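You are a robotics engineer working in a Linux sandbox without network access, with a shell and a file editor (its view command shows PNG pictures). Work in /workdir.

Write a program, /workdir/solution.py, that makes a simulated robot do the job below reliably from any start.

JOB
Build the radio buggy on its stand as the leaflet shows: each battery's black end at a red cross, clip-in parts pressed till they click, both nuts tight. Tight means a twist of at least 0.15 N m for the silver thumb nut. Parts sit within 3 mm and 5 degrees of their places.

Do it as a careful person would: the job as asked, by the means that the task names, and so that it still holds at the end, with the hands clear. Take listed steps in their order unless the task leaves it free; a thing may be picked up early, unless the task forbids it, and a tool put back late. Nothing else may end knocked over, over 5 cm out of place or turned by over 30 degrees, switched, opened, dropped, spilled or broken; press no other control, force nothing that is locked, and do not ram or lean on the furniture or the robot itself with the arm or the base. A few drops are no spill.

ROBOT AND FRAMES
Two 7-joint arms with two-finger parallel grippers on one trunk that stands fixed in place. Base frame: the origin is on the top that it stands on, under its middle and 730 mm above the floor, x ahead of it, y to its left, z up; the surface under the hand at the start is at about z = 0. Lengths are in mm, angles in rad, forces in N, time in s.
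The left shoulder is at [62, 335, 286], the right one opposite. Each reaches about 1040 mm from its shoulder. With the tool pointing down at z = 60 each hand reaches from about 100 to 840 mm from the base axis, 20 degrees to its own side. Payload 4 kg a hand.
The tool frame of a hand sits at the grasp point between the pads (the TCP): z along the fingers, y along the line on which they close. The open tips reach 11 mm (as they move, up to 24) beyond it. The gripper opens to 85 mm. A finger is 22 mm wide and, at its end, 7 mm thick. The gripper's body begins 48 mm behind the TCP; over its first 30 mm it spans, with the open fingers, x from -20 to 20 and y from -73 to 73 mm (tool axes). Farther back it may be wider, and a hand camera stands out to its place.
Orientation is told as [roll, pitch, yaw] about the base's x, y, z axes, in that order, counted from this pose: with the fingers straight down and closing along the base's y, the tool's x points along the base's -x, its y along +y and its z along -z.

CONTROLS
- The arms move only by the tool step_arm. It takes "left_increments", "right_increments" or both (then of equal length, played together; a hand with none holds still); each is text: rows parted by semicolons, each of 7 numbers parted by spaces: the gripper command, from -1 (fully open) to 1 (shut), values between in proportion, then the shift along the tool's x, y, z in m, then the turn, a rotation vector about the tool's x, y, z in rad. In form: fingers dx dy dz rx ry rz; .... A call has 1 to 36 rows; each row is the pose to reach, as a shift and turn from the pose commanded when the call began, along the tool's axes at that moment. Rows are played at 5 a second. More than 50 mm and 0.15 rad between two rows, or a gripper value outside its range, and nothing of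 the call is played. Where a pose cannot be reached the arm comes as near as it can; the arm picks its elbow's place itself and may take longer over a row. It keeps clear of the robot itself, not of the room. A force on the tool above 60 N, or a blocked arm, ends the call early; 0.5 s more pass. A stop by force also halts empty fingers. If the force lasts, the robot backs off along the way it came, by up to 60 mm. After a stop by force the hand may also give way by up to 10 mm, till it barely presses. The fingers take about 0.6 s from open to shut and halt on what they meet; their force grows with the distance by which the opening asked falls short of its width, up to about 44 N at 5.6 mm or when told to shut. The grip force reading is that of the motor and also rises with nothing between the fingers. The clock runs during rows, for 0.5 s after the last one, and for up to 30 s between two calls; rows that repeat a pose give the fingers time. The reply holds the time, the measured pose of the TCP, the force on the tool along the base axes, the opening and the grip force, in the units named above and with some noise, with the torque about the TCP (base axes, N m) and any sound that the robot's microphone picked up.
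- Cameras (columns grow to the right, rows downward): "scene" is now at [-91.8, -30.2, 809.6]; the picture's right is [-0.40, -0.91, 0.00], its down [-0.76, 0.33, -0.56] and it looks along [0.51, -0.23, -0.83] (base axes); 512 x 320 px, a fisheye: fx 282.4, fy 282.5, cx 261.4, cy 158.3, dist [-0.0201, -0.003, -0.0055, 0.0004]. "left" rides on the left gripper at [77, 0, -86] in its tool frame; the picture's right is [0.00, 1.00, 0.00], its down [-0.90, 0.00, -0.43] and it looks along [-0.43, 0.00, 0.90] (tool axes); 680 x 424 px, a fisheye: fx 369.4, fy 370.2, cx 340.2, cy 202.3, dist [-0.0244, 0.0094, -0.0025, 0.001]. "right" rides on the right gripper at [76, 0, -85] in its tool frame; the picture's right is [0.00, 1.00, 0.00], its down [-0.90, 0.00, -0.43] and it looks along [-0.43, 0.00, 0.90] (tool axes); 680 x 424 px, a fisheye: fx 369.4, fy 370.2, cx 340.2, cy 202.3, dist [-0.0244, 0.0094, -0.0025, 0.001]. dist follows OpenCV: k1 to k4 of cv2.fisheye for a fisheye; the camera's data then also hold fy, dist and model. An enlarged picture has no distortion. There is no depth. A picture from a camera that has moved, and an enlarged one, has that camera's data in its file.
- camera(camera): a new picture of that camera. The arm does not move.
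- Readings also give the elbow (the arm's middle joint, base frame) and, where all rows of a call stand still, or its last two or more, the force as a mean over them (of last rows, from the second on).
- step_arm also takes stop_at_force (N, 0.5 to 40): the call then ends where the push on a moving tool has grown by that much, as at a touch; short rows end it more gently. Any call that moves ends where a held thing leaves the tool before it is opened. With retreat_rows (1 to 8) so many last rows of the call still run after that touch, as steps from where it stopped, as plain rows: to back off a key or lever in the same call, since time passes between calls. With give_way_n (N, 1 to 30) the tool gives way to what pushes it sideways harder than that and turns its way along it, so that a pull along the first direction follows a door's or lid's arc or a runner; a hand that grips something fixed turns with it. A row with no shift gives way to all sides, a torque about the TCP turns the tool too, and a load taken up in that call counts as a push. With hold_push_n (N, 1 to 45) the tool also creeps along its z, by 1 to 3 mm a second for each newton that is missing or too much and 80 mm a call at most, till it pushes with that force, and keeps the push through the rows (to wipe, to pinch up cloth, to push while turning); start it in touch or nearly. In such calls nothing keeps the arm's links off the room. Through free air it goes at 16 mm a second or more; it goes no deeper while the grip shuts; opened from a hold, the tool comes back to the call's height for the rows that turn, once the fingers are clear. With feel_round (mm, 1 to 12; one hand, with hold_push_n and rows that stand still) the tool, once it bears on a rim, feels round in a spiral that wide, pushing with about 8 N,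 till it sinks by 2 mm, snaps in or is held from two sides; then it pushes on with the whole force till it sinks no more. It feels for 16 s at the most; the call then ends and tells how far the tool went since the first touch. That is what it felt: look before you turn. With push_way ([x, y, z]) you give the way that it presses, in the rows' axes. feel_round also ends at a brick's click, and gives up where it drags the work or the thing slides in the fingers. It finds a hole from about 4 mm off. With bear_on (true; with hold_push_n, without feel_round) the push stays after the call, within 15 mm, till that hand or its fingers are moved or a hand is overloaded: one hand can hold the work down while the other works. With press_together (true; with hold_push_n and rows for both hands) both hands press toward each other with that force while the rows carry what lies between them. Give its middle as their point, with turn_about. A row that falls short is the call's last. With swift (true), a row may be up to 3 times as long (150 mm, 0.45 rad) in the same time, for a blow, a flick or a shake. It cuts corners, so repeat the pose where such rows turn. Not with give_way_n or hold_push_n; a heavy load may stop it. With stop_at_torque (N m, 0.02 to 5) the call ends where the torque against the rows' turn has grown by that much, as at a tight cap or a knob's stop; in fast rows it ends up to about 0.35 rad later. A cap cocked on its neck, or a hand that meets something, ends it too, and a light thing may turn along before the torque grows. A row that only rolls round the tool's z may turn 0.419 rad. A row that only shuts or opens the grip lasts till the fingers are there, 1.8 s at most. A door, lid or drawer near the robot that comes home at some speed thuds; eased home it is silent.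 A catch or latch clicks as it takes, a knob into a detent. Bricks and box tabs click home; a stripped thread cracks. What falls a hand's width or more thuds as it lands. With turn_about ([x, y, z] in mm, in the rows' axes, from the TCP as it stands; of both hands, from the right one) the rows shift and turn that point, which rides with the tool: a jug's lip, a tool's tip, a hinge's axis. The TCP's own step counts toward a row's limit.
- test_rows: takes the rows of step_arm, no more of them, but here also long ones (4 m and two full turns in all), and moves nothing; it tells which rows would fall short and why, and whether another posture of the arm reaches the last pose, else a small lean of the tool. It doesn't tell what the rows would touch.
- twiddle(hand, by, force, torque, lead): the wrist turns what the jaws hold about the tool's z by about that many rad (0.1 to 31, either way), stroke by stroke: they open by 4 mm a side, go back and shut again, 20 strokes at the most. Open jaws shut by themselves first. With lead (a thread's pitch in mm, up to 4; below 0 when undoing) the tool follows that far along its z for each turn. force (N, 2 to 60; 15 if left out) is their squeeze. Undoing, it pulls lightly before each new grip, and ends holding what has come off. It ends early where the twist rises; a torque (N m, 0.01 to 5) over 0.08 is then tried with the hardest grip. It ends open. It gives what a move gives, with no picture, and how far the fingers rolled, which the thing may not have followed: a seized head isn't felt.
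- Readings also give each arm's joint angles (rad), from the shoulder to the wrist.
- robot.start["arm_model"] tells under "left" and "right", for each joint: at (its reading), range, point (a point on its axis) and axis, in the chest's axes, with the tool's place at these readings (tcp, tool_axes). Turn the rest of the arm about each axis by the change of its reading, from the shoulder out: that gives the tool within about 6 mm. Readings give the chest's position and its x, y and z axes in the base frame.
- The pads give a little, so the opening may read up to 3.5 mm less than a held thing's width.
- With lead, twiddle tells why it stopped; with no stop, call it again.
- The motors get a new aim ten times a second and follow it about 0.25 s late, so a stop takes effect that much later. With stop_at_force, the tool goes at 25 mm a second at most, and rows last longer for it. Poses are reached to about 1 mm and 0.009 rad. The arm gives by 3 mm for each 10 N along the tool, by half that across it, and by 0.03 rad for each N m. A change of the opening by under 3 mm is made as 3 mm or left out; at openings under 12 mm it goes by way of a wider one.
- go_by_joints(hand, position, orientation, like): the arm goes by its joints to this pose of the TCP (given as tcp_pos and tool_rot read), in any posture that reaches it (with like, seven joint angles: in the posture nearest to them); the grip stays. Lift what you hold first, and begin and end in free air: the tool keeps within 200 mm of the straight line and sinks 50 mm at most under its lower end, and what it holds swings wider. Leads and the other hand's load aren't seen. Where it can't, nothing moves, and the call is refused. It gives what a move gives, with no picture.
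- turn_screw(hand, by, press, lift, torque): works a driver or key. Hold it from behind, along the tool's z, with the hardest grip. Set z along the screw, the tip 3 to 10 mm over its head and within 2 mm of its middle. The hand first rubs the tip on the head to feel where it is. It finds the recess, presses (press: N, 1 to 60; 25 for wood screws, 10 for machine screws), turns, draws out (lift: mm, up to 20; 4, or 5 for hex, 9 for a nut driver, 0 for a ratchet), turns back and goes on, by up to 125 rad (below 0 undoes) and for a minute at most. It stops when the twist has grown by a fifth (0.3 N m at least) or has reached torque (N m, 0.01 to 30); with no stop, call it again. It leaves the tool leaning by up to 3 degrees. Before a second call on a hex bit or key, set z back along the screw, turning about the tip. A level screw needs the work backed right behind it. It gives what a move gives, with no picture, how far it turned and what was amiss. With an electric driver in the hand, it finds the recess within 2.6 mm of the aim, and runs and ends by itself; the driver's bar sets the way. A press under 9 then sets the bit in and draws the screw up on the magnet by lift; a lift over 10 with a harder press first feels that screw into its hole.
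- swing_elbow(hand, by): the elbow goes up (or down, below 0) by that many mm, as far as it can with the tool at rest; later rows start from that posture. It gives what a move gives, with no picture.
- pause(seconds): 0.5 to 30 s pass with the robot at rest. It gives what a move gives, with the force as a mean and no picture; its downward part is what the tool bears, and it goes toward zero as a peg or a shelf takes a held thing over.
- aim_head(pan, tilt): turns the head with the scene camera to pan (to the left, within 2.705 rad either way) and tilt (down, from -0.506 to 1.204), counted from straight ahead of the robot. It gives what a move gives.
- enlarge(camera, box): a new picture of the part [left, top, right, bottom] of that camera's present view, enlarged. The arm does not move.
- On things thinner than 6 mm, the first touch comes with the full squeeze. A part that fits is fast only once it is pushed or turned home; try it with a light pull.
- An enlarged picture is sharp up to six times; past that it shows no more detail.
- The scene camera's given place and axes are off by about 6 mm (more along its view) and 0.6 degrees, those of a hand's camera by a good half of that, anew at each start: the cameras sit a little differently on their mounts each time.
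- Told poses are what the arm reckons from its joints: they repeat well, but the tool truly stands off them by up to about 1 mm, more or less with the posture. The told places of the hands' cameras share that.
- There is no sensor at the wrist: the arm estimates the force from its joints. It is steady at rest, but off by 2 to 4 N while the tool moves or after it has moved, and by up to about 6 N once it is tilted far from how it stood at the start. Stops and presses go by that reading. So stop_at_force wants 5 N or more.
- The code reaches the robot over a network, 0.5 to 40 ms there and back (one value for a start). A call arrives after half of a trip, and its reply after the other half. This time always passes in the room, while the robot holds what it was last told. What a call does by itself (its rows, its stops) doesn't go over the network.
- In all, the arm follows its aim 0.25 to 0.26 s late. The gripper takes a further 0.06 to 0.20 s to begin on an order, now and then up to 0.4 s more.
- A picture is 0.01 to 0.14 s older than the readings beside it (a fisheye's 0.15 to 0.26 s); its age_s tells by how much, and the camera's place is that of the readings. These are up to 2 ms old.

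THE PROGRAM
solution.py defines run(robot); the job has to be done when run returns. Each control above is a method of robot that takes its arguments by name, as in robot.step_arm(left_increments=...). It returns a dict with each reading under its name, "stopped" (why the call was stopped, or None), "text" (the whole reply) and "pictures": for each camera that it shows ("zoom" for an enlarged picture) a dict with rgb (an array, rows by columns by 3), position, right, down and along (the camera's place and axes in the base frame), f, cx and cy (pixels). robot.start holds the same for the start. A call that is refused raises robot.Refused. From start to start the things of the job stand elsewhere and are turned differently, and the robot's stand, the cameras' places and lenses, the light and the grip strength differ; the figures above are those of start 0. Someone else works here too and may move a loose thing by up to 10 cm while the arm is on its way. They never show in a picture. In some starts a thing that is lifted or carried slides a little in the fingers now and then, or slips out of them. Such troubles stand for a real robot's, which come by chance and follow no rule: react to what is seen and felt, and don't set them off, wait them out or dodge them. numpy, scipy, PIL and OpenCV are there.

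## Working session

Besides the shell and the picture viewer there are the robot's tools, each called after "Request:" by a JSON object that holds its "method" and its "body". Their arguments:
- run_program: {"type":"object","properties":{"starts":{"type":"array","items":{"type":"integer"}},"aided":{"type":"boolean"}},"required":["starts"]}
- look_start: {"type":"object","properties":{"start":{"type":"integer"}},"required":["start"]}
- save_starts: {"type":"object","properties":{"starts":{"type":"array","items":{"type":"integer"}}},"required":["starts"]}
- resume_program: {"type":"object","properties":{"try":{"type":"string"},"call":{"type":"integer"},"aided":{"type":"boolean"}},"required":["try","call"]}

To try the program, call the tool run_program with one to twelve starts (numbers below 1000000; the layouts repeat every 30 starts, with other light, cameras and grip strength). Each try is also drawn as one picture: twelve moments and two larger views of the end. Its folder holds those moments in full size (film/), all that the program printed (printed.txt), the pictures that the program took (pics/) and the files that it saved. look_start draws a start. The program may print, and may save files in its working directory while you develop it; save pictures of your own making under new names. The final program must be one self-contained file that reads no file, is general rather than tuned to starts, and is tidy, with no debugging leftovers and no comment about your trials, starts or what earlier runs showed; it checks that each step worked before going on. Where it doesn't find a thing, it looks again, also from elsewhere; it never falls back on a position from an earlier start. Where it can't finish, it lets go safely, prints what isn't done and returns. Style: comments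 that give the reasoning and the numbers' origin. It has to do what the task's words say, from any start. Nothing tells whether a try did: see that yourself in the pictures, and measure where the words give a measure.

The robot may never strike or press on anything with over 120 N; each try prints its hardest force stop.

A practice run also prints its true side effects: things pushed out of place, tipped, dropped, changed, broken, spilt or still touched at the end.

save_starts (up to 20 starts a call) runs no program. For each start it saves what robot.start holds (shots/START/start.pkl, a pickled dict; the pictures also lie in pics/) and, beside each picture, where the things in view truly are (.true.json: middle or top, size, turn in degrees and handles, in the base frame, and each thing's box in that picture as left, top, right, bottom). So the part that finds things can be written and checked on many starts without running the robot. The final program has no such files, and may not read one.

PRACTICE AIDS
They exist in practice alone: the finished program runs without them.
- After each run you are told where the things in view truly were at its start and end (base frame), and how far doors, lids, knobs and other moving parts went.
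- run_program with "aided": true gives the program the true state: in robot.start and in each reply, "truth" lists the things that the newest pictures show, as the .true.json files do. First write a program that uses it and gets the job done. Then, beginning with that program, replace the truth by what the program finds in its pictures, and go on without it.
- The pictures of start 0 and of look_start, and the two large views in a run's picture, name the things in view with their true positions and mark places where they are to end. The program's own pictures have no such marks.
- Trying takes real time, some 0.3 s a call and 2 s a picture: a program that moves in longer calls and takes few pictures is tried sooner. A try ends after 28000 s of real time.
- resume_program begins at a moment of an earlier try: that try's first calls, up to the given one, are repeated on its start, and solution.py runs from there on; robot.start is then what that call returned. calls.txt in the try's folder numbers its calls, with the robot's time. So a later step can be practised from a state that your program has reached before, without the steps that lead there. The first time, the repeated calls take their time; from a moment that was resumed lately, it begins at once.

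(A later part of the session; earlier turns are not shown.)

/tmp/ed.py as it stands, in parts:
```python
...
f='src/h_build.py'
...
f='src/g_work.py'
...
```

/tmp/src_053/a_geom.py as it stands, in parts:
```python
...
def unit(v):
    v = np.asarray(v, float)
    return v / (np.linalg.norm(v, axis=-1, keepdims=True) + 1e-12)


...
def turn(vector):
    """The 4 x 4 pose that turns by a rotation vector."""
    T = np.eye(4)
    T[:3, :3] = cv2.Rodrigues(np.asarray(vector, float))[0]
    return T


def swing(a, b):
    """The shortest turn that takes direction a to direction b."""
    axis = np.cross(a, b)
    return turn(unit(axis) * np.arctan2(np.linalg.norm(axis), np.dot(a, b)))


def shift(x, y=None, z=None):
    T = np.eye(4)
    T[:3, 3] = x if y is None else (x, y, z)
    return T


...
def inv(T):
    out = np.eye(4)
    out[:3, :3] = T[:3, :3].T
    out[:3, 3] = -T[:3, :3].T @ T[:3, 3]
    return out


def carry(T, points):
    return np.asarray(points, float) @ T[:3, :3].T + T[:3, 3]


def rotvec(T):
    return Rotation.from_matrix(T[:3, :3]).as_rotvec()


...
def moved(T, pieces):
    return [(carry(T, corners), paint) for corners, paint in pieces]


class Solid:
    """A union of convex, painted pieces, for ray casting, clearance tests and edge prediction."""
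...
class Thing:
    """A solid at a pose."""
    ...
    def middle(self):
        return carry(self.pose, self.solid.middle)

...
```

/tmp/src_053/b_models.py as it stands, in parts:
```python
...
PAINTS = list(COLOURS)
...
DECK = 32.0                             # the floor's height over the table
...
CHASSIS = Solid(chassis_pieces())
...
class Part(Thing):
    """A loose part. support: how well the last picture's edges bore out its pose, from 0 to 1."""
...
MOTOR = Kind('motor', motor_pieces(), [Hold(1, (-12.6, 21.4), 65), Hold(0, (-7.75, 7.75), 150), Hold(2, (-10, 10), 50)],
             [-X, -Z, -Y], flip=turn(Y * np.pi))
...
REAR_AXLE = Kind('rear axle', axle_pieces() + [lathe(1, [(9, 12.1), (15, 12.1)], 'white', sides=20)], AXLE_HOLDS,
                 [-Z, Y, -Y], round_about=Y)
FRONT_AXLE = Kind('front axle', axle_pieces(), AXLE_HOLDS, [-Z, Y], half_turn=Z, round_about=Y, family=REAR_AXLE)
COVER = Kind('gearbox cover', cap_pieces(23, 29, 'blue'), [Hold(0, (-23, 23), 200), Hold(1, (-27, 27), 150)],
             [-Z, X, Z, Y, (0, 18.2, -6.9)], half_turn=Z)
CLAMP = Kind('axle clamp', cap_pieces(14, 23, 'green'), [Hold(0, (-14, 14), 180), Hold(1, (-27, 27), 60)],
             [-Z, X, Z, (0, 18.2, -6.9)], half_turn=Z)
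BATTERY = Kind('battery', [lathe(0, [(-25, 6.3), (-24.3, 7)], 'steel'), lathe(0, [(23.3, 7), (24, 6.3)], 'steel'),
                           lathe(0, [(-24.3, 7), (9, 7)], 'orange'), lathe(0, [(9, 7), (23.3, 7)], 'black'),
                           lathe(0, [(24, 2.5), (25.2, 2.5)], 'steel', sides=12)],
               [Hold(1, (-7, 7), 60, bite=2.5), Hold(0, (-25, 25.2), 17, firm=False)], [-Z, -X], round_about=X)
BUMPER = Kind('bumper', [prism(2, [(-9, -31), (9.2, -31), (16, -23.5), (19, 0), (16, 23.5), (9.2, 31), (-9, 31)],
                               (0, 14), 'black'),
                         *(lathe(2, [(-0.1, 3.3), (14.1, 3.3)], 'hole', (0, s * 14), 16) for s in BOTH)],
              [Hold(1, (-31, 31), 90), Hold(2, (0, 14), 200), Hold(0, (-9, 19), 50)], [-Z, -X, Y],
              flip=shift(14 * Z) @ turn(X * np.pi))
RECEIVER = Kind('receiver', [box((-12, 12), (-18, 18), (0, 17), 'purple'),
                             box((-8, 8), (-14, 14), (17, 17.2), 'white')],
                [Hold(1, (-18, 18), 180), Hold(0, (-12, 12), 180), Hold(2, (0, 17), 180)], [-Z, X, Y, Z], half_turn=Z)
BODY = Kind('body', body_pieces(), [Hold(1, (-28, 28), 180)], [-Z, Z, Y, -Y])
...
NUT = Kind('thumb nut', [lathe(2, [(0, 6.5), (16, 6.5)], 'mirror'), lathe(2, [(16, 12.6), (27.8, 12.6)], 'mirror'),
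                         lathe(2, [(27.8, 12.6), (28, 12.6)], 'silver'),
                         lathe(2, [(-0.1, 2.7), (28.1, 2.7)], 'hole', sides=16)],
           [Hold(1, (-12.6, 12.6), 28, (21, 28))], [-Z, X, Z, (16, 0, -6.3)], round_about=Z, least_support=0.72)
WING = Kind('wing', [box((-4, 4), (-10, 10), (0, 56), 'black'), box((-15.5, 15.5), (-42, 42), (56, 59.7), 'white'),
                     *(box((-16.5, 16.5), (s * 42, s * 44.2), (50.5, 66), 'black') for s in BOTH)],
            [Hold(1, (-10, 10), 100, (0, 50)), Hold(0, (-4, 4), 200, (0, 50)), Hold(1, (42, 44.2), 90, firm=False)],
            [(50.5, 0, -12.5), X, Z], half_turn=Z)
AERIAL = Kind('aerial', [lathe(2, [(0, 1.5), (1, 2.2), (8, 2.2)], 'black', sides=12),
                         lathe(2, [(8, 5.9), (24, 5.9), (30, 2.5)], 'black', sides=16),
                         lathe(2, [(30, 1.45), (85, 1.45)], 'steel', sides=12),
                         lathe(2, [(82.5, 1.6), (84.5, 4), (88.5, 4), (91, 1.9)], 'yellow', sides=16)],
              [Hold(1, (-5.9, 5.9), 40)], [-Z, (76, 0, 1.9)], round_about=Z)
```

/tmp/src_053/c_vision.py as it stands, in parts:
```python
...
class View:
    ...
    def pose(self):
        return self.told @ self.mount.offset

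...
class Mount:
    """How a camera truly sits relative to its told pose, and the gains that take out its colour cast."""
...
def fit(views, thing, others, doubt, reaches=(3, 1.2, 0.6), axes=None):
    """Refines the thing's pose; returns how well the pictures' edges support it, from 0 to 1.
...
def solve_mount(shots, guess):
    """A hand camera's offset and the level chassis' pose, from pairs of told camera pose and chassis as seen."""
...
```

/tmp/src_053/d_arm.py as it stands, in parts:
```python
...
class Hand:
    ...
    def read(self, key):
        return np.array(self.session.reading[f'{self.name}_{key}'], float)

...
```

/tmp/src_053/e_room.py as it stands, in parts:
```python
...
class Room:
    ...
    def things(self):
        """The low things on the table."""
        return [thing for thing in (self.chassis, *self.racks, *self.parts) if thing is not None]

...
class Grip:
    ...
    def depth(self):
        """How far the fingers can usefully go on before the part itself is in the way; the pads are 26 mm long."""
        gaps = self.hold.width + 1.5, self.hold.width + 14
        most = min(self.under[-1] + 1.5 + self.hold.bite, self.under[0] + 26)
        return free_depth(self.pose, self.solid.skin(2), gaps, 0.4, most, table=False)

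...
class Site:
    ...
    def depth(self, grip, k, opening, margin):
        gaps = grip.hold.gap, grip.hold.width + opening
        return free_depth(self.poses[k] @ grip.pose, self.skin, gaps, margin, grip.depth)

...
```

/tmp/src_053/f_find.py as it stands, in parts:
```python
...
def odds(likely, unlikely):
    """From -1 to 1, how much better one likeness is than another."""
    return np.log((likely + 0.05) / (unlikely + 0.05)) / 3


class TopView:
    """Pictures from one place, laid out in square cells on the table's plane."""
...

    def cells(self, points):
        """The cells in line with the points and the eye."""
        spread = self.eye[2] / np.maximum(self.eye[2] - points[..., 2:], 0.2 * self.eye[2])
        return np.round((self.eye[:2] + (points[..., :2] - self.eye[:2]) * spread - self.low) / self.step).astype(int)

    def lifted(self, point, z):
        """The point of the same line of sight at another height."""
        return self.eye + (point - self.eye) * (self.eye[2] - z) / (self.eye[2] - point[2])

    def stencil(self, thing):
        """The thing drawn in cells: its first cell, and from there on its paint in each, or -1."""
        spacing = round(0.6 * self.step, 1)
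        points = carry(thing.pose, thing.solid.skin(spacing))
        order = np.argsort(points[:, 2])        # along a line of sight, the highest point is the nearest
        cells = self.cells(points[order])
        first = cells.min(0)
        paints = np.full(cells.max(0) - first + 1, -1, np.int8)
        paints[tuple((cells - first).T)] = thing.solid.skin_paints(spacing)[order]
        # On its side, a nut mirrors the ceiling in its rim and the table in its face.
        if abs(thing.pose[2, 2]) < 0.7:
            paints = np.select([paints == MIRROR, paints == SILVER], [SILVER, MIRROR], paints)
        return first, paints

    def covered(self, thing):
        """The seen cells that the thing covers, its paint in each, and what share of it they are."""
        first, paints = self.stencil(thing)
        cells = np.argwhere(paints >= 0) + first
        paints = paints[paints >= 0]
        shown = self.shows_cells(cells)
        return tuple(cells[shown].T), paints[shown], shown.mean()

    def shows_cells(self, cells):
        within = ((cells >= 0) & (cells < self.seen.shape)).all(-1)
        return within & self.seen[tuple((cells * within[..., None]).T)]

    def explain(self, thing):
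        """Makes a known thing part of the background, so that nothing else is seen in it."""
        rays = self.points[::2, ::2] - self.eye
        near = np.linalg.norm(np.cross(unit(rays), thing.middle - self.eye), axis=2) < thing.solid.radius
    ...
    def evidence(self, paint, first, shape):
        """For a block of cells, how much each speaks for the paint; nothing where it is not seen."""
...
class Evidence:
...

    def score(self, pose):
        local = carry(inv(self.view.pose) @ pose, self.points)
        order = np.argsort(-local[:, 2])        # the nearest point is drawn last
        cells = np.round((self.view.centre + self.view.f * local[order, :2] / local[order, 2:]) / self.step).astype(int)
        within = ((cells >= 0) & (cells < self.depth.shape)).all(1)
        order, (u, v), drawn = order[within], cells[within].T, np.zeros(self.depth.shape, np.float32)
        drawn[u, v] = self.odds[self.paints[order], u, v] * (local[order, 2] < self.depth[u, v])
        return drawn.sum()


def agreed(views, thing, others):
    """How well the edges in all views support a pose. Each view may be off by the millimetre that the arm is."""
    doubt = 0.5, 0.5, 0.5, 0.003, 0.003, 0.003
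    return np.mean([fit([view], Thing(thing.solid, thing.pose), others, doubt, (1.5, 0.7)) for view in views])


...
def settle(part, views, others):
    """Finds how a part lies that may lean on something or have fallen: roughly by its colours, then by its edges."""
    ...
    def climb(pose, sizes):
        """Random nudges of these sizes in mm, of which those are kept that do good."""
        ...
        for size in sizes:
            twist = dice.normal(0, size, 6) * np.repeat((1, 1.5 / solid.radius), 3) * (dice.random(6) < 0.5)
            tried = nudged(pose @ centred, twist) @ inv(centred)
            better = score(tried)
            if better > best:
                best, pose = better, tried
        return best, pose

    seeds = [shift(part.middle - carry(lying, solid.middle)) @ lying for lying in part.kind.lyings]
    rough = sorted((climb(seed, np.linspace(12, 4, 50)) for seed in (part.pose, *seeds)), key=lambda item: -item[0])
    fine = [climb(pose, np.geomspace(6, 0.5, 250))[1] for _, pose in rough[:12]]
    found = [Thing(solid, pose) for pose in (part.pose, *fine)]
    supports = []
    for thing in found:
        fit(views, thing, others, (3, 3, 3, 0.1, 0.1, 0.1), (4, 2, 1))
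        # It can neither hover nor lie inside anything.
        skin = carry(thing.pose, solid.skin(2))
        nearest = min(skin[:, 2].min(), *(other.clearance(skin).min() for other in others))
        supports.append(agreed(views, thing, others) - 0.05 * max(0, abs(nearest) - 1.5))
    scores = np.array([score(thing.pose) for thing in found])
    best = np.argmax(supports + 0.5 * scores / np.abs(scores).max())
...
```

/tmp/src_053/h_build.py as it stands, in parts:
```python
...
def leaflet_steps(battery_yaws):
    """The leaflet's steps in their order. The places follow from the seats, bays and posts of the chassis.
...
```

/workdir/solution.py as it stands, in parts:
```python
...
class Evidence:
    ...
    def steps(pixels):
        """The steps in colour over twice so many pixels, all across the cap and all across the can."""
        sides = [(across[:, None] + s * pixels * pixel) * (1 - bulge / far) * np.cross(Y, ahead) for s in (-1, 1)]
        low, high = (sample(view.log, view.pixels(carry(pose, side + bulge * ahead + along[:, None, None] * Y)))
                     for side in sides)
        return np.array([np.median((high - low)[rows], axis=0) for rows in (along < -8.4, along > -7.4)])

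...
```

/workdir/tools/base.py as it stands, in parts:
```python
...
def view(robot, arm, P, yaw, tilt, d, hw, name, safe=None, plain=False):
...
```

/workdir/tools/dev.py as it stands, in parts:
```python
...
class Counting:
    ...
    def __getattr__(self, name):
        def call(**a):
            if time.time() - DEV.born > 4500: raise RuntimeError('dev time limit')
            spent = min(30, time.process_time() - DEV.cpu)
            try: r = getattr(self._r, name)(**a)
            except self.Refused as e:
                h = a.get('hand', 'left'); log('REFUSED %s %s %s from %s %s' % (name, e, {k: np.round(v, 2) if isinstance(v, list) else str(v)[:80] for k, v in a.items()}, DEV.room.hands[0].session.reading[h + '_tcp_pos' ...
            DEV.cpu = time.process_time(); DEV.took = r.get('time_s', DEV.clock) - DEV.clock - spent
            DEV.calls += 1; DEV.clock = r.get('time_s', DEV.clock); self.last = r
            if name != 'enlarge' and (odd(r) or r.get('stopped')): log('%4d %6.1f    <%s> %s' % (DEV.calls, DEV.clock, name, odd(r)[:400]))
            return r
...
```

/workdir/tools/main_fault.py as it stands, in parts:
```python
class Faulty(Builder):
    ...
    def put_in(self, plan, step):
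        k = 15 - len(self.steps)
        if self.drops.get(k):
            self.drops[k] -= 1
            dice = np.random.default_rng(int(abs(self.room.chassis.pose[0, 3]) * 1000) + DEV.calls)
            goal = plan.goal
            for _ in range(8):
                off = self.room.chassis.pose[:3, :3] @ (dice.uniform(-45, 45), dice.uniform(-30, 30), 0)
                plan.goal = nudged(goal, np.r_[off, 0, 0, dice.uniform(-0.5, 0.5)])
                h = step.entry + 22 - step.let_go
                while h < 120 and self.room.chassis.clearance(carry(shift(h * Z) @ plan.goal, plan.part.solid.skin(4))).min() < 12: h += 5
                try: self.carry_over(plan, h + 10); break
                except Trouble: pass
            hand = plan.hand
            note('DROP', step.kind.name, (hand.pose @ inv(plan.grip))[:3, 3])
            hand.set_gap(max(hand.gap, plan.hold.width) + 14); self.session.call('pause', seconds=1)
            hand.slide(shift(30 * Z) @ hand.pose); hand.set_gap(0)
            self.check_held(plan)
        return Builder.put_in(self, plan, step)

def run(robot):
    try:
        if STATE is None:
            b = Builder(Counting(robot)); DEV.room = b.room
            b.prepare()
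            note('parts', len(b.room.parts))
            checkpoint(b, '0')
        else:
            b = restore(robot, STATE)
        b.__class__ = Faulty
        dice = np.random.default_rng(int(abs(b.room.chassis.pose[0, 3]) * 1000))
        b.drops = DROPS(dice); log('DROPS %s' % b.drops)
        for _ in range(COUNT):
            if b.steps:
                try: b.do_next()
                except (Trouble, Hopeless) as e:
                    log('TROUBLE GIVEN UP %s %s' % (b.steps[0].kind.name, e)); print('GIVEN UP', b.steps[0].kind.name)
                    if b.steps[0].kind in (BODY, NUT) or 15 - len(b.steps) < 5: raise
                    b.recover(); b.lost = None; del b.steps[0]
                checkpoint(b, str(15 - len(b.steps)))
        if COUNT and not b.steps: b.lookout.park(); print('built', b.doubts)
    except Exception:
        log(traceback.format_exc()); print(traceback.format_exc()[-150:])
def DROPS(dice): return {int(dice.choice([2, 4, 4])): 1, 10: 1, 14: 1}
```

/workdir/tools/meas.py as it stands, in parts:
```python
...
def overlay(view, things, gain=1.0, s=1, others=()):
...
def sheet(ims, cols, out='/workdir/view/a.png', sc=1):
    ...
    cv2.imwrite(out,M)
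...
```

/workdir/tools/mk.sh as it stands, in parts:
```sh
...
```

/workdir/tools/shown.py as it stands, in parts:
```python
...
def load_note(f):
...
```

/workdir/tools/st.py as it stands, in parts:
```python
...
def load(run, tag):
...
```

```bash
cd /workdir && cat > tools/mkcases.py <<'E'
"""collects the studies of earlier runs in /tmp/cases.pkl"""
import sys; sys.argv=['x']
exec(open('/workdir/tools/shown.py').read())
cases=[]
for run in sorted(glob.glob('/workdir/runs/0[34]*')):
    fs=sorted(glob.glob(run+'/n[0-9]*.pkl'),key=lambda f:[int(x) for x in f.split('/n')[-1][:-4].split('_')])
    if run.split('/')[-1]<'038': continue
    texts=[pickle.load(open(f,'rb'))['text'] for f in fs]
    for i,t in enumerate(texts):
        if t.startswith('study ') and all(u=='study+' for u in texts[i+1:i+4]) and i+4<len(texts) and texts[i+4].startswith('settle'):
            cases.append((fs[i:i+4],t,[u for u in itertools.takewhile(lambda u:u.startswith('settle'),texts[i+4:])]))
pickle.dump(cases,open('/tmp/cases.pkl','wb'))
for k,(fs,t,r) in enumerate(cases): print(k,fs[0].split('runs/')[1][:-4],t[6:70],'->',' '.join(u.split()[1] for u in r))
E
OMP_NUM_THREADS=1 python3 tools/mkcases.py | cut -c1-170
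cat > /tmp/c304.py <<'E'
import sys; sys.argv=['x']
exec(open('/workdir/tools/shown.py').read())
R='/workdir/runs/054_start304/pics/%03d_zoom.png'
ch=shift(310,-150,DECK)@turn(-Z*np.pi/2); mounts=[]
for ns in ((22,26,30,33),(40,44,48,50)):
    m=Mount(); shots=[]; pose=ch
    for n in ns:
        v=load(R%n,m); seen=Thing(CHASSIS,pose); s=fit([v],seen,[],(8,8,8,.02,.02,.03),(10,5,2.5,1.2,.6)); print(n,s,seen.pose[:3,3])
        if s>0.55: shots.append((v.told,inv(v.pose)@seen.pose)); m.offset,pose=solve_mount(shots,pose)
    print(m.offset[:3,3],np.degrees(rotvec(m.offset)),pose[:3,3]); mounts.append(m)
pickle.dump(([m.offset for m in mounts],pose),open('/tmp/m304.pkl','wb'))
E
OMP_NUM_THREADS=1 python3 /tmp/c304.py
```

```text
0 038_start47/n0351_4 battery(221,-133,41)0.00 -> battery(228,-143,44)0.86
1 038_start47/n0365_10 battery(229,-144,38)0.86 -> battery(228,-142,45)0.81
2 038_start47/n0386_17 battery(228,-142,39)0.92 -> battery(228,-142,45)0.86
3 038_start47/n0401_23 battery(219,-116,38)0.73 -> battery(228,-142,45)0.87
4 038_start47/n0421_33 battery(219,-116,38)0.73 -> battery(228,-142,45)0.86
5 038_start47/n0442_40 battery(228,-142,39)0.91 -> battery(229,-142,45)0.84
6 038_start47/n0450_46 battery(219,-116,38)0.75 -> battery(229,-142,45)0.85
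7 038_start47/n0466_53 battery(229,-142,39)0.91 -> battery(229,-142,44)0.85
8 038_start47/n0489_60 battery(229,-142,39)0.91 -> battery(228,-142,44)0.85
9 038_start47/n0510_67 battery(228,-142,39)0.91 -> battery(229,-142,45)0.84
10 038_start47/n0518_73 battery(219,-116,38)0.73 -> battery(228,-142,44)0.85
11 038_start47/n0545_83 battery(215,-135,38)0.86 -> battery(228,-142,44)0.83
12 038_start47/n0561_90 battery(229,-142,39)0.92 -> battery(228,-142,44)0.81
13 038_start47/n0575_96 battery(218,-120,38)0.71 -> battery(228,-142,44)0.80
14 038_start47/n0596_103 battery(228,-142,39)0.91 -> battery(228,-142,45)0.84
15 038_start47/n0604_109 battery(218,-119,38)0.68 -> battery(228,-142,43)0.85
16 039_start47/n0352_5 battery(215,-132,39)0.60 -> battery(228,-142,44)0.83
17 039_start47/n0374_12 battery(229,-142,39)0.92 battery(219,-116,38)0.78 -> battery(229,-142,45)0.81 battery(215,-129,46)0.86
18 039_start47/n0382_19 battery(216,-129,46)0.93 battery(229,-143,38)0.93 -> battery(229,-143,44)0.84 battery(216,-130,46)0.87
19 039_start47/n0390_26 battery(228,-143,39)0.92 battery(215,-130,46)0.90 -> battery(228,-142,45)0.82 battery(215,-130,46)0.87
20 039_start47/n0398_33 battery(215,-130,46)0.92 battery(229,-143,38)0.93 -> battery(228,-142,44)0.84 battery(215,-130,46)0.87
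21 039_start47/n0406_40 battery(228,-142,39)0.91 battery(215,-129,46)0.92 -> battery(229,-142,45)0.83 battery(215,-129,46)0.86
22 039_start47/n0414_47 battery(229,-143,39)0.91 battery(216,-130,46)0.92 -> battery(229,-142,45)0.83 battery(216,-130,46)0.88
23 039_start47/n0422_54 battery(216,-130,46)0.92 battery(230,-143,38)0.92 -> battery(228,-142,44)0.81 battery(215,-130,46)0.85
24 039_start47/n0430_61 battery(229,-143,39)0.92 battery(215,-130,46)0.91 -> battery(229,-142,45)0.82 battery(215,-129,46)0.87
25 039_start47/n0438_68 battery(216,-129,46)0.93 battery(229,-142,38)0.93 -> battery(228,-142,44)0.84 battery(215,-129,46)0.87
26 039_start47/n0446_75 battery(229,-142,39)0.91 battery(215,-129,46)0.91 -> battery(229,-142,45)0.82 battery(216,-129,46)0.86
27 039_start47/n0454_82 battery(215,-129,46)0.92 battery(229,-142,38)0.92 -> battery(228,-142,44)0.84 battery(215,-129,46)0.88
28 039_start47/n0462_89 battery(228,-143,39)0.93 battery(215,-130,46)0.90 -> battery(228,-142,44)0.83 battery(215,-130,46)0.90
29 039_start47/n0470_96 battery(216,-130,46)0.92 battery(229,-143,38)0.93 -> battery(228,-142,44)0.85 battery(215,-130,46)0.88
30 039_start47/n0478_103 battery(229,-142,39)0.92 battery(216,-129,45)0.90 -> battery(228,-142,45)0.83 battery(216,-129,46)0.87
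31 039_start47/n0486_110 battery(216,-130,46)0.92 battery(229,-143,39)0.93 -> battery(229,-142,44)0.84 battery(216,-130,45)0.88
32 039_start47/n0494_117 battery(229,-142,39)0.93 battery(216,-130,45)0.92 -> battery(229,-142,45)0.83 battery(216,-129,46)0.88
33 039_start47/n0502_124 battery(215,-130,46)0.92 battery(229,-143,38)0.93 -> battery(228,-142,45)0.86 battery(215,-130,46)0.86
34 039_start47/n0510_131 battery(229,-142,39)0.93 battery(216,-130,46)0.89 -> battery(229,-142,45)0.83 battery(216,-129,46)0.88
35 039_start47/n0518_138 battery(216,-129,46)0.93 battery(229,-142,38)0.93 -> battery(229,-142,45)0.86 battery(215,-129,46)0.88
36 039_start47/n0526_145 battery(229,-143,39)0.94 battery(216,-130,46)0.91 -> battery(229,-143,45)0.83 battery(215,-130,45)0.90
37 039_start47/n0534_152 battery(215,-130,45)0.92 battery(228,-143,38)0.93 -> battery(228,-142,45)0.84 battery(215,-130,46)0.88
38 039_start47/n0542_159 battery(228,-143,39)0.93 battery(215,-130,45)0.91 -> battery(229,-142,45)0.83 battery(215,-129,46)0.85
39 039_start47/n0550_166 battery(215,-129,46)0.87 battery(229,-142,38)0.91 -> battery(229,-142,44)0.86 battery(215,-129,46)0.87
40 039_start47/n0558_173 battery(229,-142,39)0.93 battery(216,-129,46)0.91 -> battery(228,-142,45)0.84 battery(215,-129,46)0.88
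41 039_start47/n0566_180 battery(216,-130,46)0.91 battery(229,-143,38)0.93 -> battery(229,-143,44)0.80 battery(215,-130,46)0.83
42 039_start47/n0574_187 battery(229,-143,39)0.93 battery(216,-130,46)0.92 -> battery(229,-142,44)0.83 battery(216,-130,45)0.87
43 039_start47/n0582_194 battery(216,-130,45)0.92 battery(229,-143,39)0.94 -> battery(229,-142,45)0.84 battery(215,-129,46)0.85
44 039_start47/n0590_201 battery(229,-142,39)0.93 battery(216,-130,46)0.90 -> battery(229,-142,44)0.83 battery(216,-129,46)0.86
45 039_start47/n0598_208 battery(216,-129,46)0.93 battery(229,-142,38)0.91 -> battery(228,-142,44)0.85 battery(215,-129,46)0.87
46 039_start47/n0606_215 battery(229,-142,39)0.92 battery(215,-129,46)0.92 -> battery(228,-142,45)0.84 battery(215,-129,46)0.87
47 039_start47/n0614_222 battery(216,-130,46)0.92 battery(229,-143,38)0.92 -> battery(228,-142,44)0.86 battery(215,-130,45)0.85
48 039_start47/n0622_229 battery(228,-142,39)0.92 battery(215,-129,45)0.91 -> battery(229,-142,45)0.82 battery(215,-129,46)0.87
49 039_start47/n0630_236 battery(215,-129,46)0.91 battery(229,-142,38)0.91 -> battery(228,-142,45)0.84 battery(215,-129,46)0.87
50 039_start47/n0638_243 battery(229,-142,39)0.92 battery(216,-129,46)0.91 -> battery(229,-142,45)0.83 battery(215,-129,46)0.88
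51 039_start47/n0646_250 battery(216,-130,46)0.91 battery(229,-143,38)0.93 -> battery(229,-142,44)0.85 battery(215,-130,45)0.87
52 040_start3/n0078_20 nut(170,501,10)0.00 -> nut(175,504,8)-0.08
53 040_start3/n0093_25 nut(131,557,10)0.00 -> nut(137,584,8)-0.14
54 040_start3/n0111_31 nut(161,-625,10)0.00 -> nut(162,-625,9)0.15
55 040_start3/n0117_36 nut(142,-605,10)0.00 -> nut(144,-637,18)0.21
56 040_start3/n0127_43 nut(134,-670,10)0.00 -> nut(122,-684,19)0.31
57 040_start3/n0133_48 nut(109,-646,10)0.00 -> nut(132,-681,17)0.32
58 040_start3/n0141_54 nut(150,-631,10)0.00 -> nut(151,-631,9)0.13
59 040_start3/n0147_59 nut(117,-778,10)0.00 -> nut(95,-764,16)0.34
60 040_start3/n0157_65 nut(303,586,10)0.00 -> nut(302,585,10)0.10
61 040_start3/n0163_70 nut(298,560,10)0.00 -> nut(313,567,11)0.05
62 040_start3/n0177_78 battery(101,-700,10)0.00 -> battery(96,-713,17)0.24
63 040_start3/n0183_83 battery(120,-678,10)0.00 -> battery(148,-664,22)0.12
64 040_start3/n0204_93 battery(245,-279,10)0.00 body(252,-243,16)0.89 -> body(251,-243,16)0.87 battery(230,-257,9)0.33
65 040_start3/n0220_101 battery(252,-218,10)0.00 body(251,-243,16)0.87 -> body(251,-243,15)0.87 battery(254,-220,10)0.38
66 040_start3/n0529_188 receiver(289,-5,40)0.59 -> receiver(289,-2,55)0.83
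67 040_start3/n0760_245 nut(380,-23,10)0.00 -> nut(356,-50,9)0.41
68 040_start3/n0772_250 nut(332,-37,76)0.00 -> nut(333,-43,80)0.91
69 040_start3/n0783_256 nut(333,-41,80)0.81 -> nut(333,-42,81)0.91
70 040_start3/n0873_285 wing(440,-359,16)0.69 -> wing(443,-353,16)0.81
71 040_start30/n0281_72 battery(309,-182,39)0.84 -> battery(309,-180,48)0.87
72 040_start30/n0393_107 battery(304,-193,38)0.88 -> battery(303,-193,42)0.87
73 040_start30/n0407_113 battery(301,-194,38)0.87 -> battery(300,-194,42)0.89
74 040_start30/n0425_119 battery(311,-192,38)0.95 -> battery(311,-192,43)0.86
75 040_start30/n0439_125 battery(313,-192,38)0.94 -> battery(312,-192,43)0.88
76 040_start30/n0530_153 receiver(291,-197,40)0.76 -> receiver(290,-198,44)0.90
77 040_start30/n0549_159 receiver(286,-193,40)0.90 -> receiver(287,-193,45)0.89
78 040_start30/n0563_165 receiver(299,-196,40)0.89 -> receiver(299,-196,44)0.89
79 040_start30/n0811_231 aerial(393,-134,5)0.60 -> aerial(393,-134,5)0.60
80 040_start30/n0821_238 aerial(394,-133,5)0.64 -> aerial(394,-133,5)0.69
81 040_start30/n0852_250 wing(510,-514,11)0.85 -> wing(509,-514,11)0.77
82 040_start30/n0901_269 wing(512,-507,10)0.00 -> wing(510,-503,14)0.83
83 040_start36/n0066_18 receiver(114,-475,10)0.00 body(122,-520,15)0.91 -> body(122,-520,16)0.87 receiver(113,-475,9)0.10
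84 040_start36/n0299_79 battery(291,-194,39)0.89 -> battery(291,-193,45)0.92
85 040_start36/n0359_98 battery(455,-193,10)0.00 -> battery(455,-196,7)0.95
86 040_start36/n0422_119 battery(291,-188,38)0.84 -> battery(292,-186,45)0.94
87 040_start36/n0479_136 bumper(297,-224,64)0.00 -> bumper(293,-222,67)0.87
88 040_start36/n0673_197 nut(128,-116,14)0.74 -> nut(127,-117,13)0.79
89 040_start36/n0795_233 aerial(324,-74,114)0.79 -> aerial(324,-73,113)0.68
90 040_start5/n0273_68 battery(286,-184,38)0.76 -> battery(285,-181,46)0.95
91 040_start5/n0387_103 battery(314,-150,38)0.70 -> battery(315,-152,45)0.96
92 040_start5/n0401_109 battery(309,-139,42)0.85 -> battery(310,-141,44)0.94
93 040_start5/n0497_141 bumper(336,-299,6)0.90 -> bumper(334,-298,7)0.83
94 040_start5/n0764_218 aerial(343,-104,10)0.00 -> aerial(308,-121,29)0.26
95 040_start5/n0772_224 aerial(309,-272,68)0.00 -> aerial(323,-227,33)-0.12
96 040_start5/n0790_233 aerial(482,-566,10)0.00 wing(475,-588,11)0.88 -> wing(476,-588,11)0.88 aerial(475,-557,-12)-0.49
97 040_start5/n0808_242 aerial(164,-802,10)0.00 -> aerial(164,-835,10)0.15
98 040_start5/n0815_247 aerial(465,-598,10)0.00 wing(477,-588,11)0.78 -> wing(476,-587,12)0.83 aerial(486,-547,-11)-0.70
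99 040_start5/n0826_255 aerial(147,-832,10)0.00 -> aerial(123,-874,10)0.13
100 040_start5/n0839_262 aerial(369,-113,10)0.00 -> aerial(324,-102,37)-0.10
101 040_start5/n0874_273 aerial(330,-210,76)0.00 -> aerial(331,-154,43)0.49
102 040_start5/n0880_278 aerial(327,-91,76)0.00 -> aerial(316,-91,40)0.11
103 040_start5/n0903_288 aerial(494,-574,10)0.00 wing(475,-587,11)0.96 -> wing(475,-587,11)0.90 aerial(495,-572,-9)-0.37
104 040_start5/n0919_297 aerial(163,-821,10)0.00 -> aerial(155,-835,14)0.14
105 040_start5/n0935_305 aerial(150,-833,10)0.00 -> aerial(154,-835,20)0.14
106 040_start5/n0952_313 aerial(355,-115,10)0.00 -> aerial(328,-133,33)0.31
107 040_start5/n0976_323 aerial(298,-134,92)0.00 -> aerial(302,-132,47)0.13
108 040_start5/n0983_328 aerial(357,-130,10)0.00 -> aerial(358,-115,38)0.87
109 040_start5/n1030_349 wing(475,-588,11)0.80 -> wing(475,-588,11)0.88
110 041_start12/n0187_53 front(265,144,24)0.76 -> front(265,143,23)0.81
111 041_start12/n0221_65 front(265,144,23)0.73 -> front(265,143,23)0.81
112 041_start12/n0280_84 battery(434,32,15)0.91 -> battery(433,33,17)0.95
113 041_start33/n0552_162 wing(440,-358,16)0.72 -> wing(442,-352,15)0.86
114 041_start9/n0570_160 wing(486,-355,11)0.59 -> wing(485,-352,15)0.81
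115 042_start15/n0557_153 aerial(450,-444,57)0.85 -> aerial(450,-445,56)0.71
116 042_start16/n0154_35 rear(174,193,24)0.80 -> rear(174,194,24)0.79
117 042_start16/n0555_154 aerial(451,-246,57)0.81 -> aerial(449,-245,55)0.59
118 042_start64/n0382_107 wing(580,-574,18)0.90 bumper(594,-553,7)0.70 -> wing(580,-572,17)0.83 bumper(594,-552,7)0.95
119 043_start31/n0121_28 motor(323,-2,42)0.00 -> motor(316,0,47)0.95
120 043_start31/n0278_71 front(341,-140,10)0.00 aerial(313,-133,5)0.64 -> aerial(311,-133,24)0.57 front(321,-100,7)-0.98
121 043_start31/n0290_78 front(312,108,42)0.00 -> front(310,80,43)0.78
122 043_start31/n0299_84 front(309,81,44)0.86 -> front(311,81,44)0.74
123 043_start31/n0312_91 front(300,-131,23)0.76 -> front(300,-132,24)0.77
124 043_start31/n0442_136 battery(420,294,16)0.91 -> battery(420,294,19)0.94
125 043_start31/n0741_221 wing(302,102,76)0.00 -> wing(294,62,32)0.08
126 043_start31/n0751_227 wing(328,-64,76)0.00 -> wing(329,-59,32)-0.29
127 043_start31/n0774_238 wing(406,-332,11)0.72 -> wing(405,-332,14)0.82
128 043_start31/n0805_248 wing(405,-331,16)0.83 -> wing(405,-332,15)0.78
129 043_start41/n0120_29 motor(358,-75,10)0.00 -> motor(325,-136,17)-0.02
130 043_start41/n0130_34 motor(239,-113,10)0.00 wing(209,-149,11)0.86 -> wing(209,-149,11)0.80 motor(239,-114,9)0.34
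131 043_start41/n0144_41 motor(177,-282,10)0.00 body(240,-361,16)0.91 -> body(240,-360,16)0.83 motor(178,-282,10)0.33
132 043_start41/n0150_47 motor(170,-132,10)0.00 wing(209,-147,11)0.89 -> wing(208,-148,11)0.84 motor(166,-134,8)0.90
133 043_start41/n0312_93 axle(305,-34,43)0.61 -> axle(305,-36,53)0.78
134 043_start41/n0372_105 axle(301,288,11)0.88 -> axle(300,288,10)0.84
135 043_start41/n0409_120 axle(301,292,11)0.92 -> axle(301,292,11)0.82
136 043_start41/n0439_129 axle(292,289,11)0.93 -> axle(292,289,11)0.82
137 043_start41/n0649_221 axle(288,291,12)0.93 -> axle(287,291,11)0.84
138 043_start41/n0801_286 axle(156,-149,11)0.97 -> axle(155,-149,11)0.87
139 043_start77/n0195_39 rear(247,86,23)0.75 battery(246,118,4)0.88 -> battery(246,116,7)0.75 rear(247,85,24)0.74
140 043_start77/n0270_59 cover(160,16,15)0.94 -> cover(160,14,14)0.79
141 043_start77/n0437_102 battery(365,9,6)0.72 -> battery(366,11,12)0.92
142 043_start77/n0823_210 wing(54,-66,11)0.74 -> wing(54,-66,13)0.79
143 043_start77/n0854_218 wing(178,110,11)0.75 -> wing(178,111,12)0.82
144 044_start41/n0219_58 cover(296,140,15)0.92 -> cover(297,141,14)0.87
145 044_start41/n0335_87 axle(182,259,11)0.73 -> axle(182,259,11)0.78
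146 044_start41/n0561_151 body(295,-61,48)0.60 -> body(295,-70,78)0.85
147 044_start41/n0704_193 aerial(449,-344,57)0.89 -> aerial(450,-344,56)0.66
148 044_start43/n0219_55 cover(314,-27,41)0.00 -> cover(315,-27,33)0.86
149 044_start43/n0261_70 front(304,172,23)0.74 battery(364,143,7)0.76 -> battery(364,143,6)0.76 front(304,172,22)0.79
150 044_start43/n0294_83 front(305,172,23)0.75 battery(365,144,6)0.76 -> battery(365,144,6)0.73 front(304,172,23)0.78
151 044_start43/n0512_147 body(302,-144,55)0.00 -> body(305,-110,82)0.52
152 044_start43/n0601_178 body(307,-109,59)0.56 -> body(306,-114,79)0.46
153 044_start43/n0682_207 body(290,-109,41)0.00 -> body(304,-114,84)0.84
154 044_start46/n0223_57 axle(330,50,43)0.56 -> axle(330,50,52)0.88
155 044_start46/n0443_116 body(272,54,10)0.00 -> body(279,92,62)0.09
156 044_start46/n0454_122 body(244,21,10)0.00 -> body(282,85,74)0.30
157 044_start46/n0467_129 body(283,86,78)0.59 -> body(284,86,84)0.84
158 044_start46/n0648_184 wing(292,247,11)0.96 -> wing(291,247,11)0.82
159 044_start77/n0214_34 motor(291,147,9)0.91 -> motor(290,144,9)0.94
160 044_start77/n0424_94 cover(197,-88,56)0.00 -> cover(206,-94,65)0.78
161 044_start77/n0438_100 cover(206,-95,65)0.85 -> cover(205,-95,65)0.80
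162 044_start77/n0574_140 battery(366,9,6)0.69 -> battery(366,10,12)0.94
163 044_start77/n0766_186 body(227,-111,41)0.00 -> body(230,-130,85)0.86
164 044_start77/n0969_251 wing(200,-65,76)0.00 -> wing(193,-84,16)-0.14
165 044_start77/n0975_256 wing(199,-185,76)0.00 -> wing(185,-227,31)-0.56
166 048_start31/n0089_3 motor(307,64,45)0.77 -> motor(307,65,45)0.94
167 048_start31/n0155_24 motor(308,64,46)0.90 -> motor(308,65,44)0.94
168 048_start31/n0222_39 motor(339,135,8)0.91 -> motor(341,136,9)0.84
169 049_start77/n0513_2 bumper(222,-134,53)0.00 -> bumper(212,-84,60)0.18
170 049_start77/n0522_7 bumper(211,-191,41)0.00 -> bumper(220,-231,31)0.05
22 0.7928759849288094 [ 309.87 -147.96   36.93]
26 0.8150381689601137 [ 313.19 -149.29   31.15]
30 0.7808476491131575 [ 308.4 -151.    31.4]
33 0.7882106696551682 [ 309.77 -150.14   31.77]
[-3.68 -1.86  3.94] [-0.03  0.22  0.  ] [ 309.99 -150.13   31.92]
40 0.7603740147070863 [ 307.64 -151.26   34.14]
44 0.779143385290477 [ 311.36 -151.17   31.88]
48 0.7550141071284014 [ 309.62 -148.63   32.06]
50 0.7483039481852376 [ 309.63 -149.45   32.38]
[2.89 0.59 2.88] [-0.06 -0.26 -0.13] [ 309.37 -149.41   32.05]
```

```bash
cd /workdir && cat /tmp/sub.py; sed -n '/^def swing/,/^def /p;/^def nudged/,/^def /p' src/a_geom.py; sed -n '/def skin(/,/def cast/p' src/a_geom.py | head -50; python3 - <<'E'
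import sys; sys.path.insert(0,'/tmp')
from sub import *
f='/workdir/src/f_find.py'
s=open(f).read()
a=s.index("    def score(self, pose):\n        local"); b=s.index("def agreed(")
s=s[:a]+'''    def cells(self, points):
        """Which of the points are in the picture, the furthest first; their cells; and whether nothing hides them."""
        local = carry(inv(self.view.pose), points)
        order = np.argsort(-local[:, 2])
        cells = np.round((self.view.centre + self.view.f * local[order, :2] / local[order, 2:]) / self.step).astype(int)
        within = ((cells >= 0) & (cells < self.depth.shape)).all(1)
        order, (u, v) = order[within], cells[within].T
        return order, u, v, local[order, 2] < self.depth[u, v]

    def score(self, pose):
        order, u, v, shown = self.cells(carry(pose, self.points))
        drawn = np.zeros(self.depth.shape, np.float32)
        drawn[u, v] = self.odds[self.paints[order], u, v] * shown       # the nearest point is drawn last
        return drawn.sum()


def hunches(part, evidence, dice):
    """Poses of any slant that bring two points of the part to places where all views show their colours."""
    points, paints = evidence[0].points, evidence[0].paints
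    # The patch by which the part was noticed may be its very end.
    places = part.middle + dice.uniform(-2, 2, (300000, 3)) * part.solid.radius
    places = places[places[:, 2] > 0]
    votes = np.zeros((len(PAINTS), len(places)), np.float32)
    for one in evidence:
        order, u, v, shown = one.cells(places)
        votes[:, order] += one.odds[:, u, v] * shown
    likely = {paint: places[votes[paint] >= max(0.7 * votes[paint].max(), 0.8)] for paint in np.unique(paints)}
    # A small spot of another colour tells as much as all the rest, so each paint is drawn equally often.
    chances = np.array([(len(likely[paint]) > 0) / (paints == paint).sum() for paint in paints])
    for a, b in dice.choice(len(points), (1500, 2), p=chances / chances.sum()) if chances.any() else ():
        here, there, line = dice.choice(likely[paints[a]]), likely[paints[b]], points[b] - points[a]
        there = there[np.abs(np.linalg.norm(there - here, axis=1) - np.linalg.norm(line)) < 3]
        if len(there) and np.linalg.norm(line) > 0.5 * part.solid.radius:
            way = unit(dice.choice(there) - here)
            yield shift(here) @ turn(way * dice.uniform(0, 2 * np.pi)) @ swing(unit(line), way) @ shift(-points[a])


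'''+s[b:]
s=s.replace('''    seeds = [shift(part.middle - carry(lying, solid.middle)) @ lying for lying in part.kind.lyings]
    rough = sorted((climb(seed, np.linspace(12, 4, 50)) for seed in (part.pose, *seeds)), key=lambda item: -item[0])
    fine = [climb(pose, np.geomspace(6, 0.5, 250))[1] for _, pose in rough[:12]]
''','''    seeds = [shift(part.middle - carry(lying, solid.middle)) @ lying for lying in part.kind.lyings]
    rough = sorted((climb(seed, np.linspace(12, 4, 50)) for seed in (part.pose, *seeds)), key=lambda item: -item[0])
    starts = [pose for _, pose in rough[:12]] + sorted(hunches(part, evidence, dice), key=score)[-8:]
    fine = [climb(pose, np.geomspace(6, 0.5, 250))[1] for pose in starts]
''')
open(f,'w').write(s)
E
cat > tools/t_settle.py <<'E'
"""t_settle.py cases...: settle on the noted studies ('a', 'b': those of 054_start304)"""
import sys; A=sys.argv[1:]; sys.argv=['x']
exec(open('/workdir/tools/shown.py').read())
DBG='dbg' in A; show='show' in A; A=[a for a in A if a not in('dbg','show')]
def note(*a,**k): pass
KS=(MOTOR, REAR_AXLE, FRONT_AXLE, COVER, CLAMP, BATTERY, BUMPER, RECEIVER, BODY, NUT, WING, AERIAL)
cases=pickle.load(open('/tmp/cases.pkl','rb')); ims=[]
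def gains(v,p): TopView([v],p-200,p+200,1.5); return v.mount.gains
for k in A:
    if k in 'abc':
        offs,pose=pickle.load(open('/tmp/m304.pkl','rb'))
        ch=Thing(Solid(CHASSIS.pieces+[p for s in leaflet_steps([0]*3)[:13] for p in moved(s.place,s.kind.solid.pieces)]),pose); views=[]
        for n in dict(a=(692,694,696,698),b=(949,957,959,961),c=(800,700,716,721))[k]:
            vs=[]
            for o in offs:
                m=Mount(); m.offset=o; v=load('/workdir/runs/054_start304/pics/%03d_zoom.png'%n,m); vs.append((fit([v],Thing(ch.solid,pose),[],np.ones(6),()),len(vs),v))
            views.append(max(vs)[2])
        part=Part(AERIAL,shift(np.array([357,-107,10])-carry(AERIAL.rests[0],AERIAL.solid.middle))@AERIAL.rests[0]); others=[ch]; old='truth (346,-95,42)'
    else:
        fs,t,r=cases[int(k)]; views=[load_note(f) for f in fs]; th=views[0].things[0]
        part=Part(next(q for q in KS if q.solid is th.solid),th.pose); others=views[0].others; old=' '.join(u.split()[1] for u in r)
    g=gains(views[0],part.middle)
    for v in views: v.mount.gains=g
    t0=time.time(); settle(part,views,others)
    print(k,part.kind.name,part.middle.round(),'%.2f'%part.support,part.pose[2,:3],'was',old,'%.0fs'%(time.time()-t0),flush=True)
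    if show: ims+=[cv2.resize(overlay(v,[part],others=others),(380,380)) for v in views]
if show: sheet(ims,4)
E
OMP_NUM_THREADS=1 python3 tools/t_settle.py a b c 94 show > /tmp/o1 2>&1 & OMP_NUM_THREADS=1 python3 tools/t_settle.py 100 102 106 107 108 101 > /tmp/o2 2>&1; wait; cat /tmp/o1 /tmp/o2
```

```text
def sub(f,a,b,n=1):
    f='/workdir/'+f if not f.startswith('/') else f
    s=open(f).read(); assert s.count(a)>=1,(f,a); open(f,'w').write(s.replace(a,b) if n==0 else s.replace(a,b,n))
def cut(f,a,b,new):
    f='/workdir/'+f
    s=open(f).read(); i=s.index(a); j=s.index(b,i) if b else len(s); open(f,'w').write(s[:i]+new+s[j:])
def swing(a, b):
    """The shortest turn that takes direction a to direction b."""
    axis = np.cross(a, b)
    return turn(unit(axis) * np.arctan2(np.linalg.norm(axis), np.dot(a, b)))


def shift(x, y=None, z=None):
def nudged(T, twist):
    """T shifted by twist[:3] and turned by twist[3:] about its own origin, both in the outer axes."""
    out = T.copy()
    out[:3, :3] = turn(twist[3:])[:3, :3] @ T[:3, :3]
    out[:3, 3] += twist[:3]
    return out


def between(A, B, share):
    def skin(self, spacing):
        """Points all over the surface, about this far apart; corners and edges are preferred."""
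        ends = self.corners[self.ends]
        edge, share = self.along_edges(np.arange(len(ends)), spacing / 2)
        points = [self.corners, ends[edge, 0] + share[:, None] * (ends[edge, 1] - ends[edge, 0])]
        for corners, _ in self.pieces:
            for a, b, c in corners[ConvexHull(corners).simplices]:
                steps = [np.linspace(0, 1, 2 + int(1.5 * np.linalg.norm(side) / spacing)) for side in (b - a, c - a)]
                u, v = (grid.ravel() for grid in np.meshgrid(*steps))
                points.append((a + u[:, None] * (b - a) + v[:, None] * (c - a))[u + v <= 1])
        points = np.vstack(points)
        points = points[self.clearance(points) > -0.05]
        points = points[np.unique(np.floor(points / spacing), axis=0, return_index=True)[1]]
        return np.vstack([points, self.corners]).astype(np.float32)

    @functools.cache
    def skin_paints(self, spacing):
        """The paint at each point of the skin. Later pieces paint over earlier ones, as labels do."""
        return np.concatenate([self.paints[::-1][(self.heights(batch)[:, ::-1] < 0.3).argmax(1)]
                               for batch in batches(self.skin(spacing))])

    def along_edges(self, chosen, spacing):
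        """Evenly spaced samples on the chosen edges: the edge and the share of its length."""
        lengths = np.linalg.norm(np.diff(self.corners[self.ends[chosen]], axis=1)[:, 0], axis=1)
        total = np.cumsum(lengths)
        marks = np.arange(spacing / 2, total[-1], spacing)
        k = np.searchsorted(total, marks)
        return chosen[k], 1 - (total[k] - marks) / lengths[k]


class Thing:
    """A solid at a pose."""

    def __init__(self, solid, pose):
        self.solid, self.pose = solid, pose

    @property
    def middle(self):
        return carry(self.pose, self.solid.middle)

    def outline(self, border=0):
        """The corners of a box round it."""
        return carry(self.pose, list(itertools.product(*zip(self.solid.low - border, self.solid.high + border))))

    def cast(self, origin, rays):
a aerial [345. -94.  42.] 0.82 [-0.14  0.37  0.92] was truth (346,-95,42) 17s
b aerial [346. -94.  42.] 0.83 [-0.2  -0.37  0.91] was truth (346,-95,42) 17s
c aerial [345. -95.  42.] 0.79 [-0.32 -0.25  0.91] was truth (346,-95,42) 16s
94 aerial [ 359. -116.   38.] 0.88 [ 0.54 -0.13  0.83] was aerial(308,-121,29)0.26 19s
100 aerial [ 359. -116.   38.] 0.87 [-0.4   0.4   0.82] was aerial(324,-102,37)-0.10 19s
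102 aerial [ 359. -115.   37.] 0.63 [-0.21  0.52  0.83] was aerial(316,-91,40)0.11 15s
106 aerial [ 359. -115.   38.] 0.87 [ 0.3  -0.47  0.83] was aerial(328,-133,33)0.31 18s
107 aerial [ 359. -115.   38.] 0.88 [-0.46 -0.33  0.83] was aerial(302,-132,47)0.13 14s
108 aerial [ 359. -116.   38.] 0.87 [-0.41 -0.37  0.83] was aerial(358,-115,38)0.87 19s
101 aerial [ 334. -209.   38.] 0.48 [-0.41  0.91 -0.01] was aerial(331,-154,43)0.49 14s
```

```bash
cd /workdir && python3 - <<'E'
s=open('/workdir/tools/main_fault.py').read()
s=s.replace("k = 15 - len(self.steps)\n","k = step.kind\n").replace("(dice.uniform(-45, 45), dice.uniform(-30, 30), 0)","(dice.uniform(-10, 90), -13 + dice.choice([-1, 1]) * dice.uniform(20, 42), 0)")
s=s.replace("        b.__class__ = Faulty\n","        b.__class__ = Faulty\n        if STATE is None: first = [s for s in b.steps if s.kind in (REAR_AXLE, FRONT_AXLE, BODY, AERIAL)]; b.steps = first + [s for s in b.steps if s not in first]\n")
s=s.replace("if b.steps[0].kind in (BODY, NUT) or 15 - len(b.steps) < 5: raise","raise")
s=s[:s.index("def DROPS")]+"def DROPS(dice): return {AERIAL: 3}\n"
open('/workdir/tools/main_aerial.py','w').write(s)
E
COUNT=4 tools/mk.sh tools/main_aerial.py; sed -i 's/time.time() - DEV.born > 4500/time.time() - DEV.born > 1500/' solution.py; tail -32 solution.py | head -5
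(OMP_NUM_THREADS=1 nohup python3 tools/t_settle.py 52 54 56 59 62 64 67 83 95 96 97 99 103 120 125 126 129 130 131 151 152 155 156 164 165 169 170 0 17 66 68 70 76 79 80 82 85 87 89 93 110 112 113 115 117 118 119 121 122 127 132 133 139 141 146 147 148 153 154 157 159 160 163 166 > /tmp/reg1 2>&1 &)
```

```text
            hand = plan.hand
            note('DROP', step.kind.name, (hand.pose @ inv(plan.grip))[:3, 3])
            hand.set_gap(max(hand.gap, plan.hold.width) + 14); self.session.call('pause', seconds=1)
            hand.slide(shift(30 * Z) @ hand.pose); hand.set_gap(0)
            self.check_held(plan)
```

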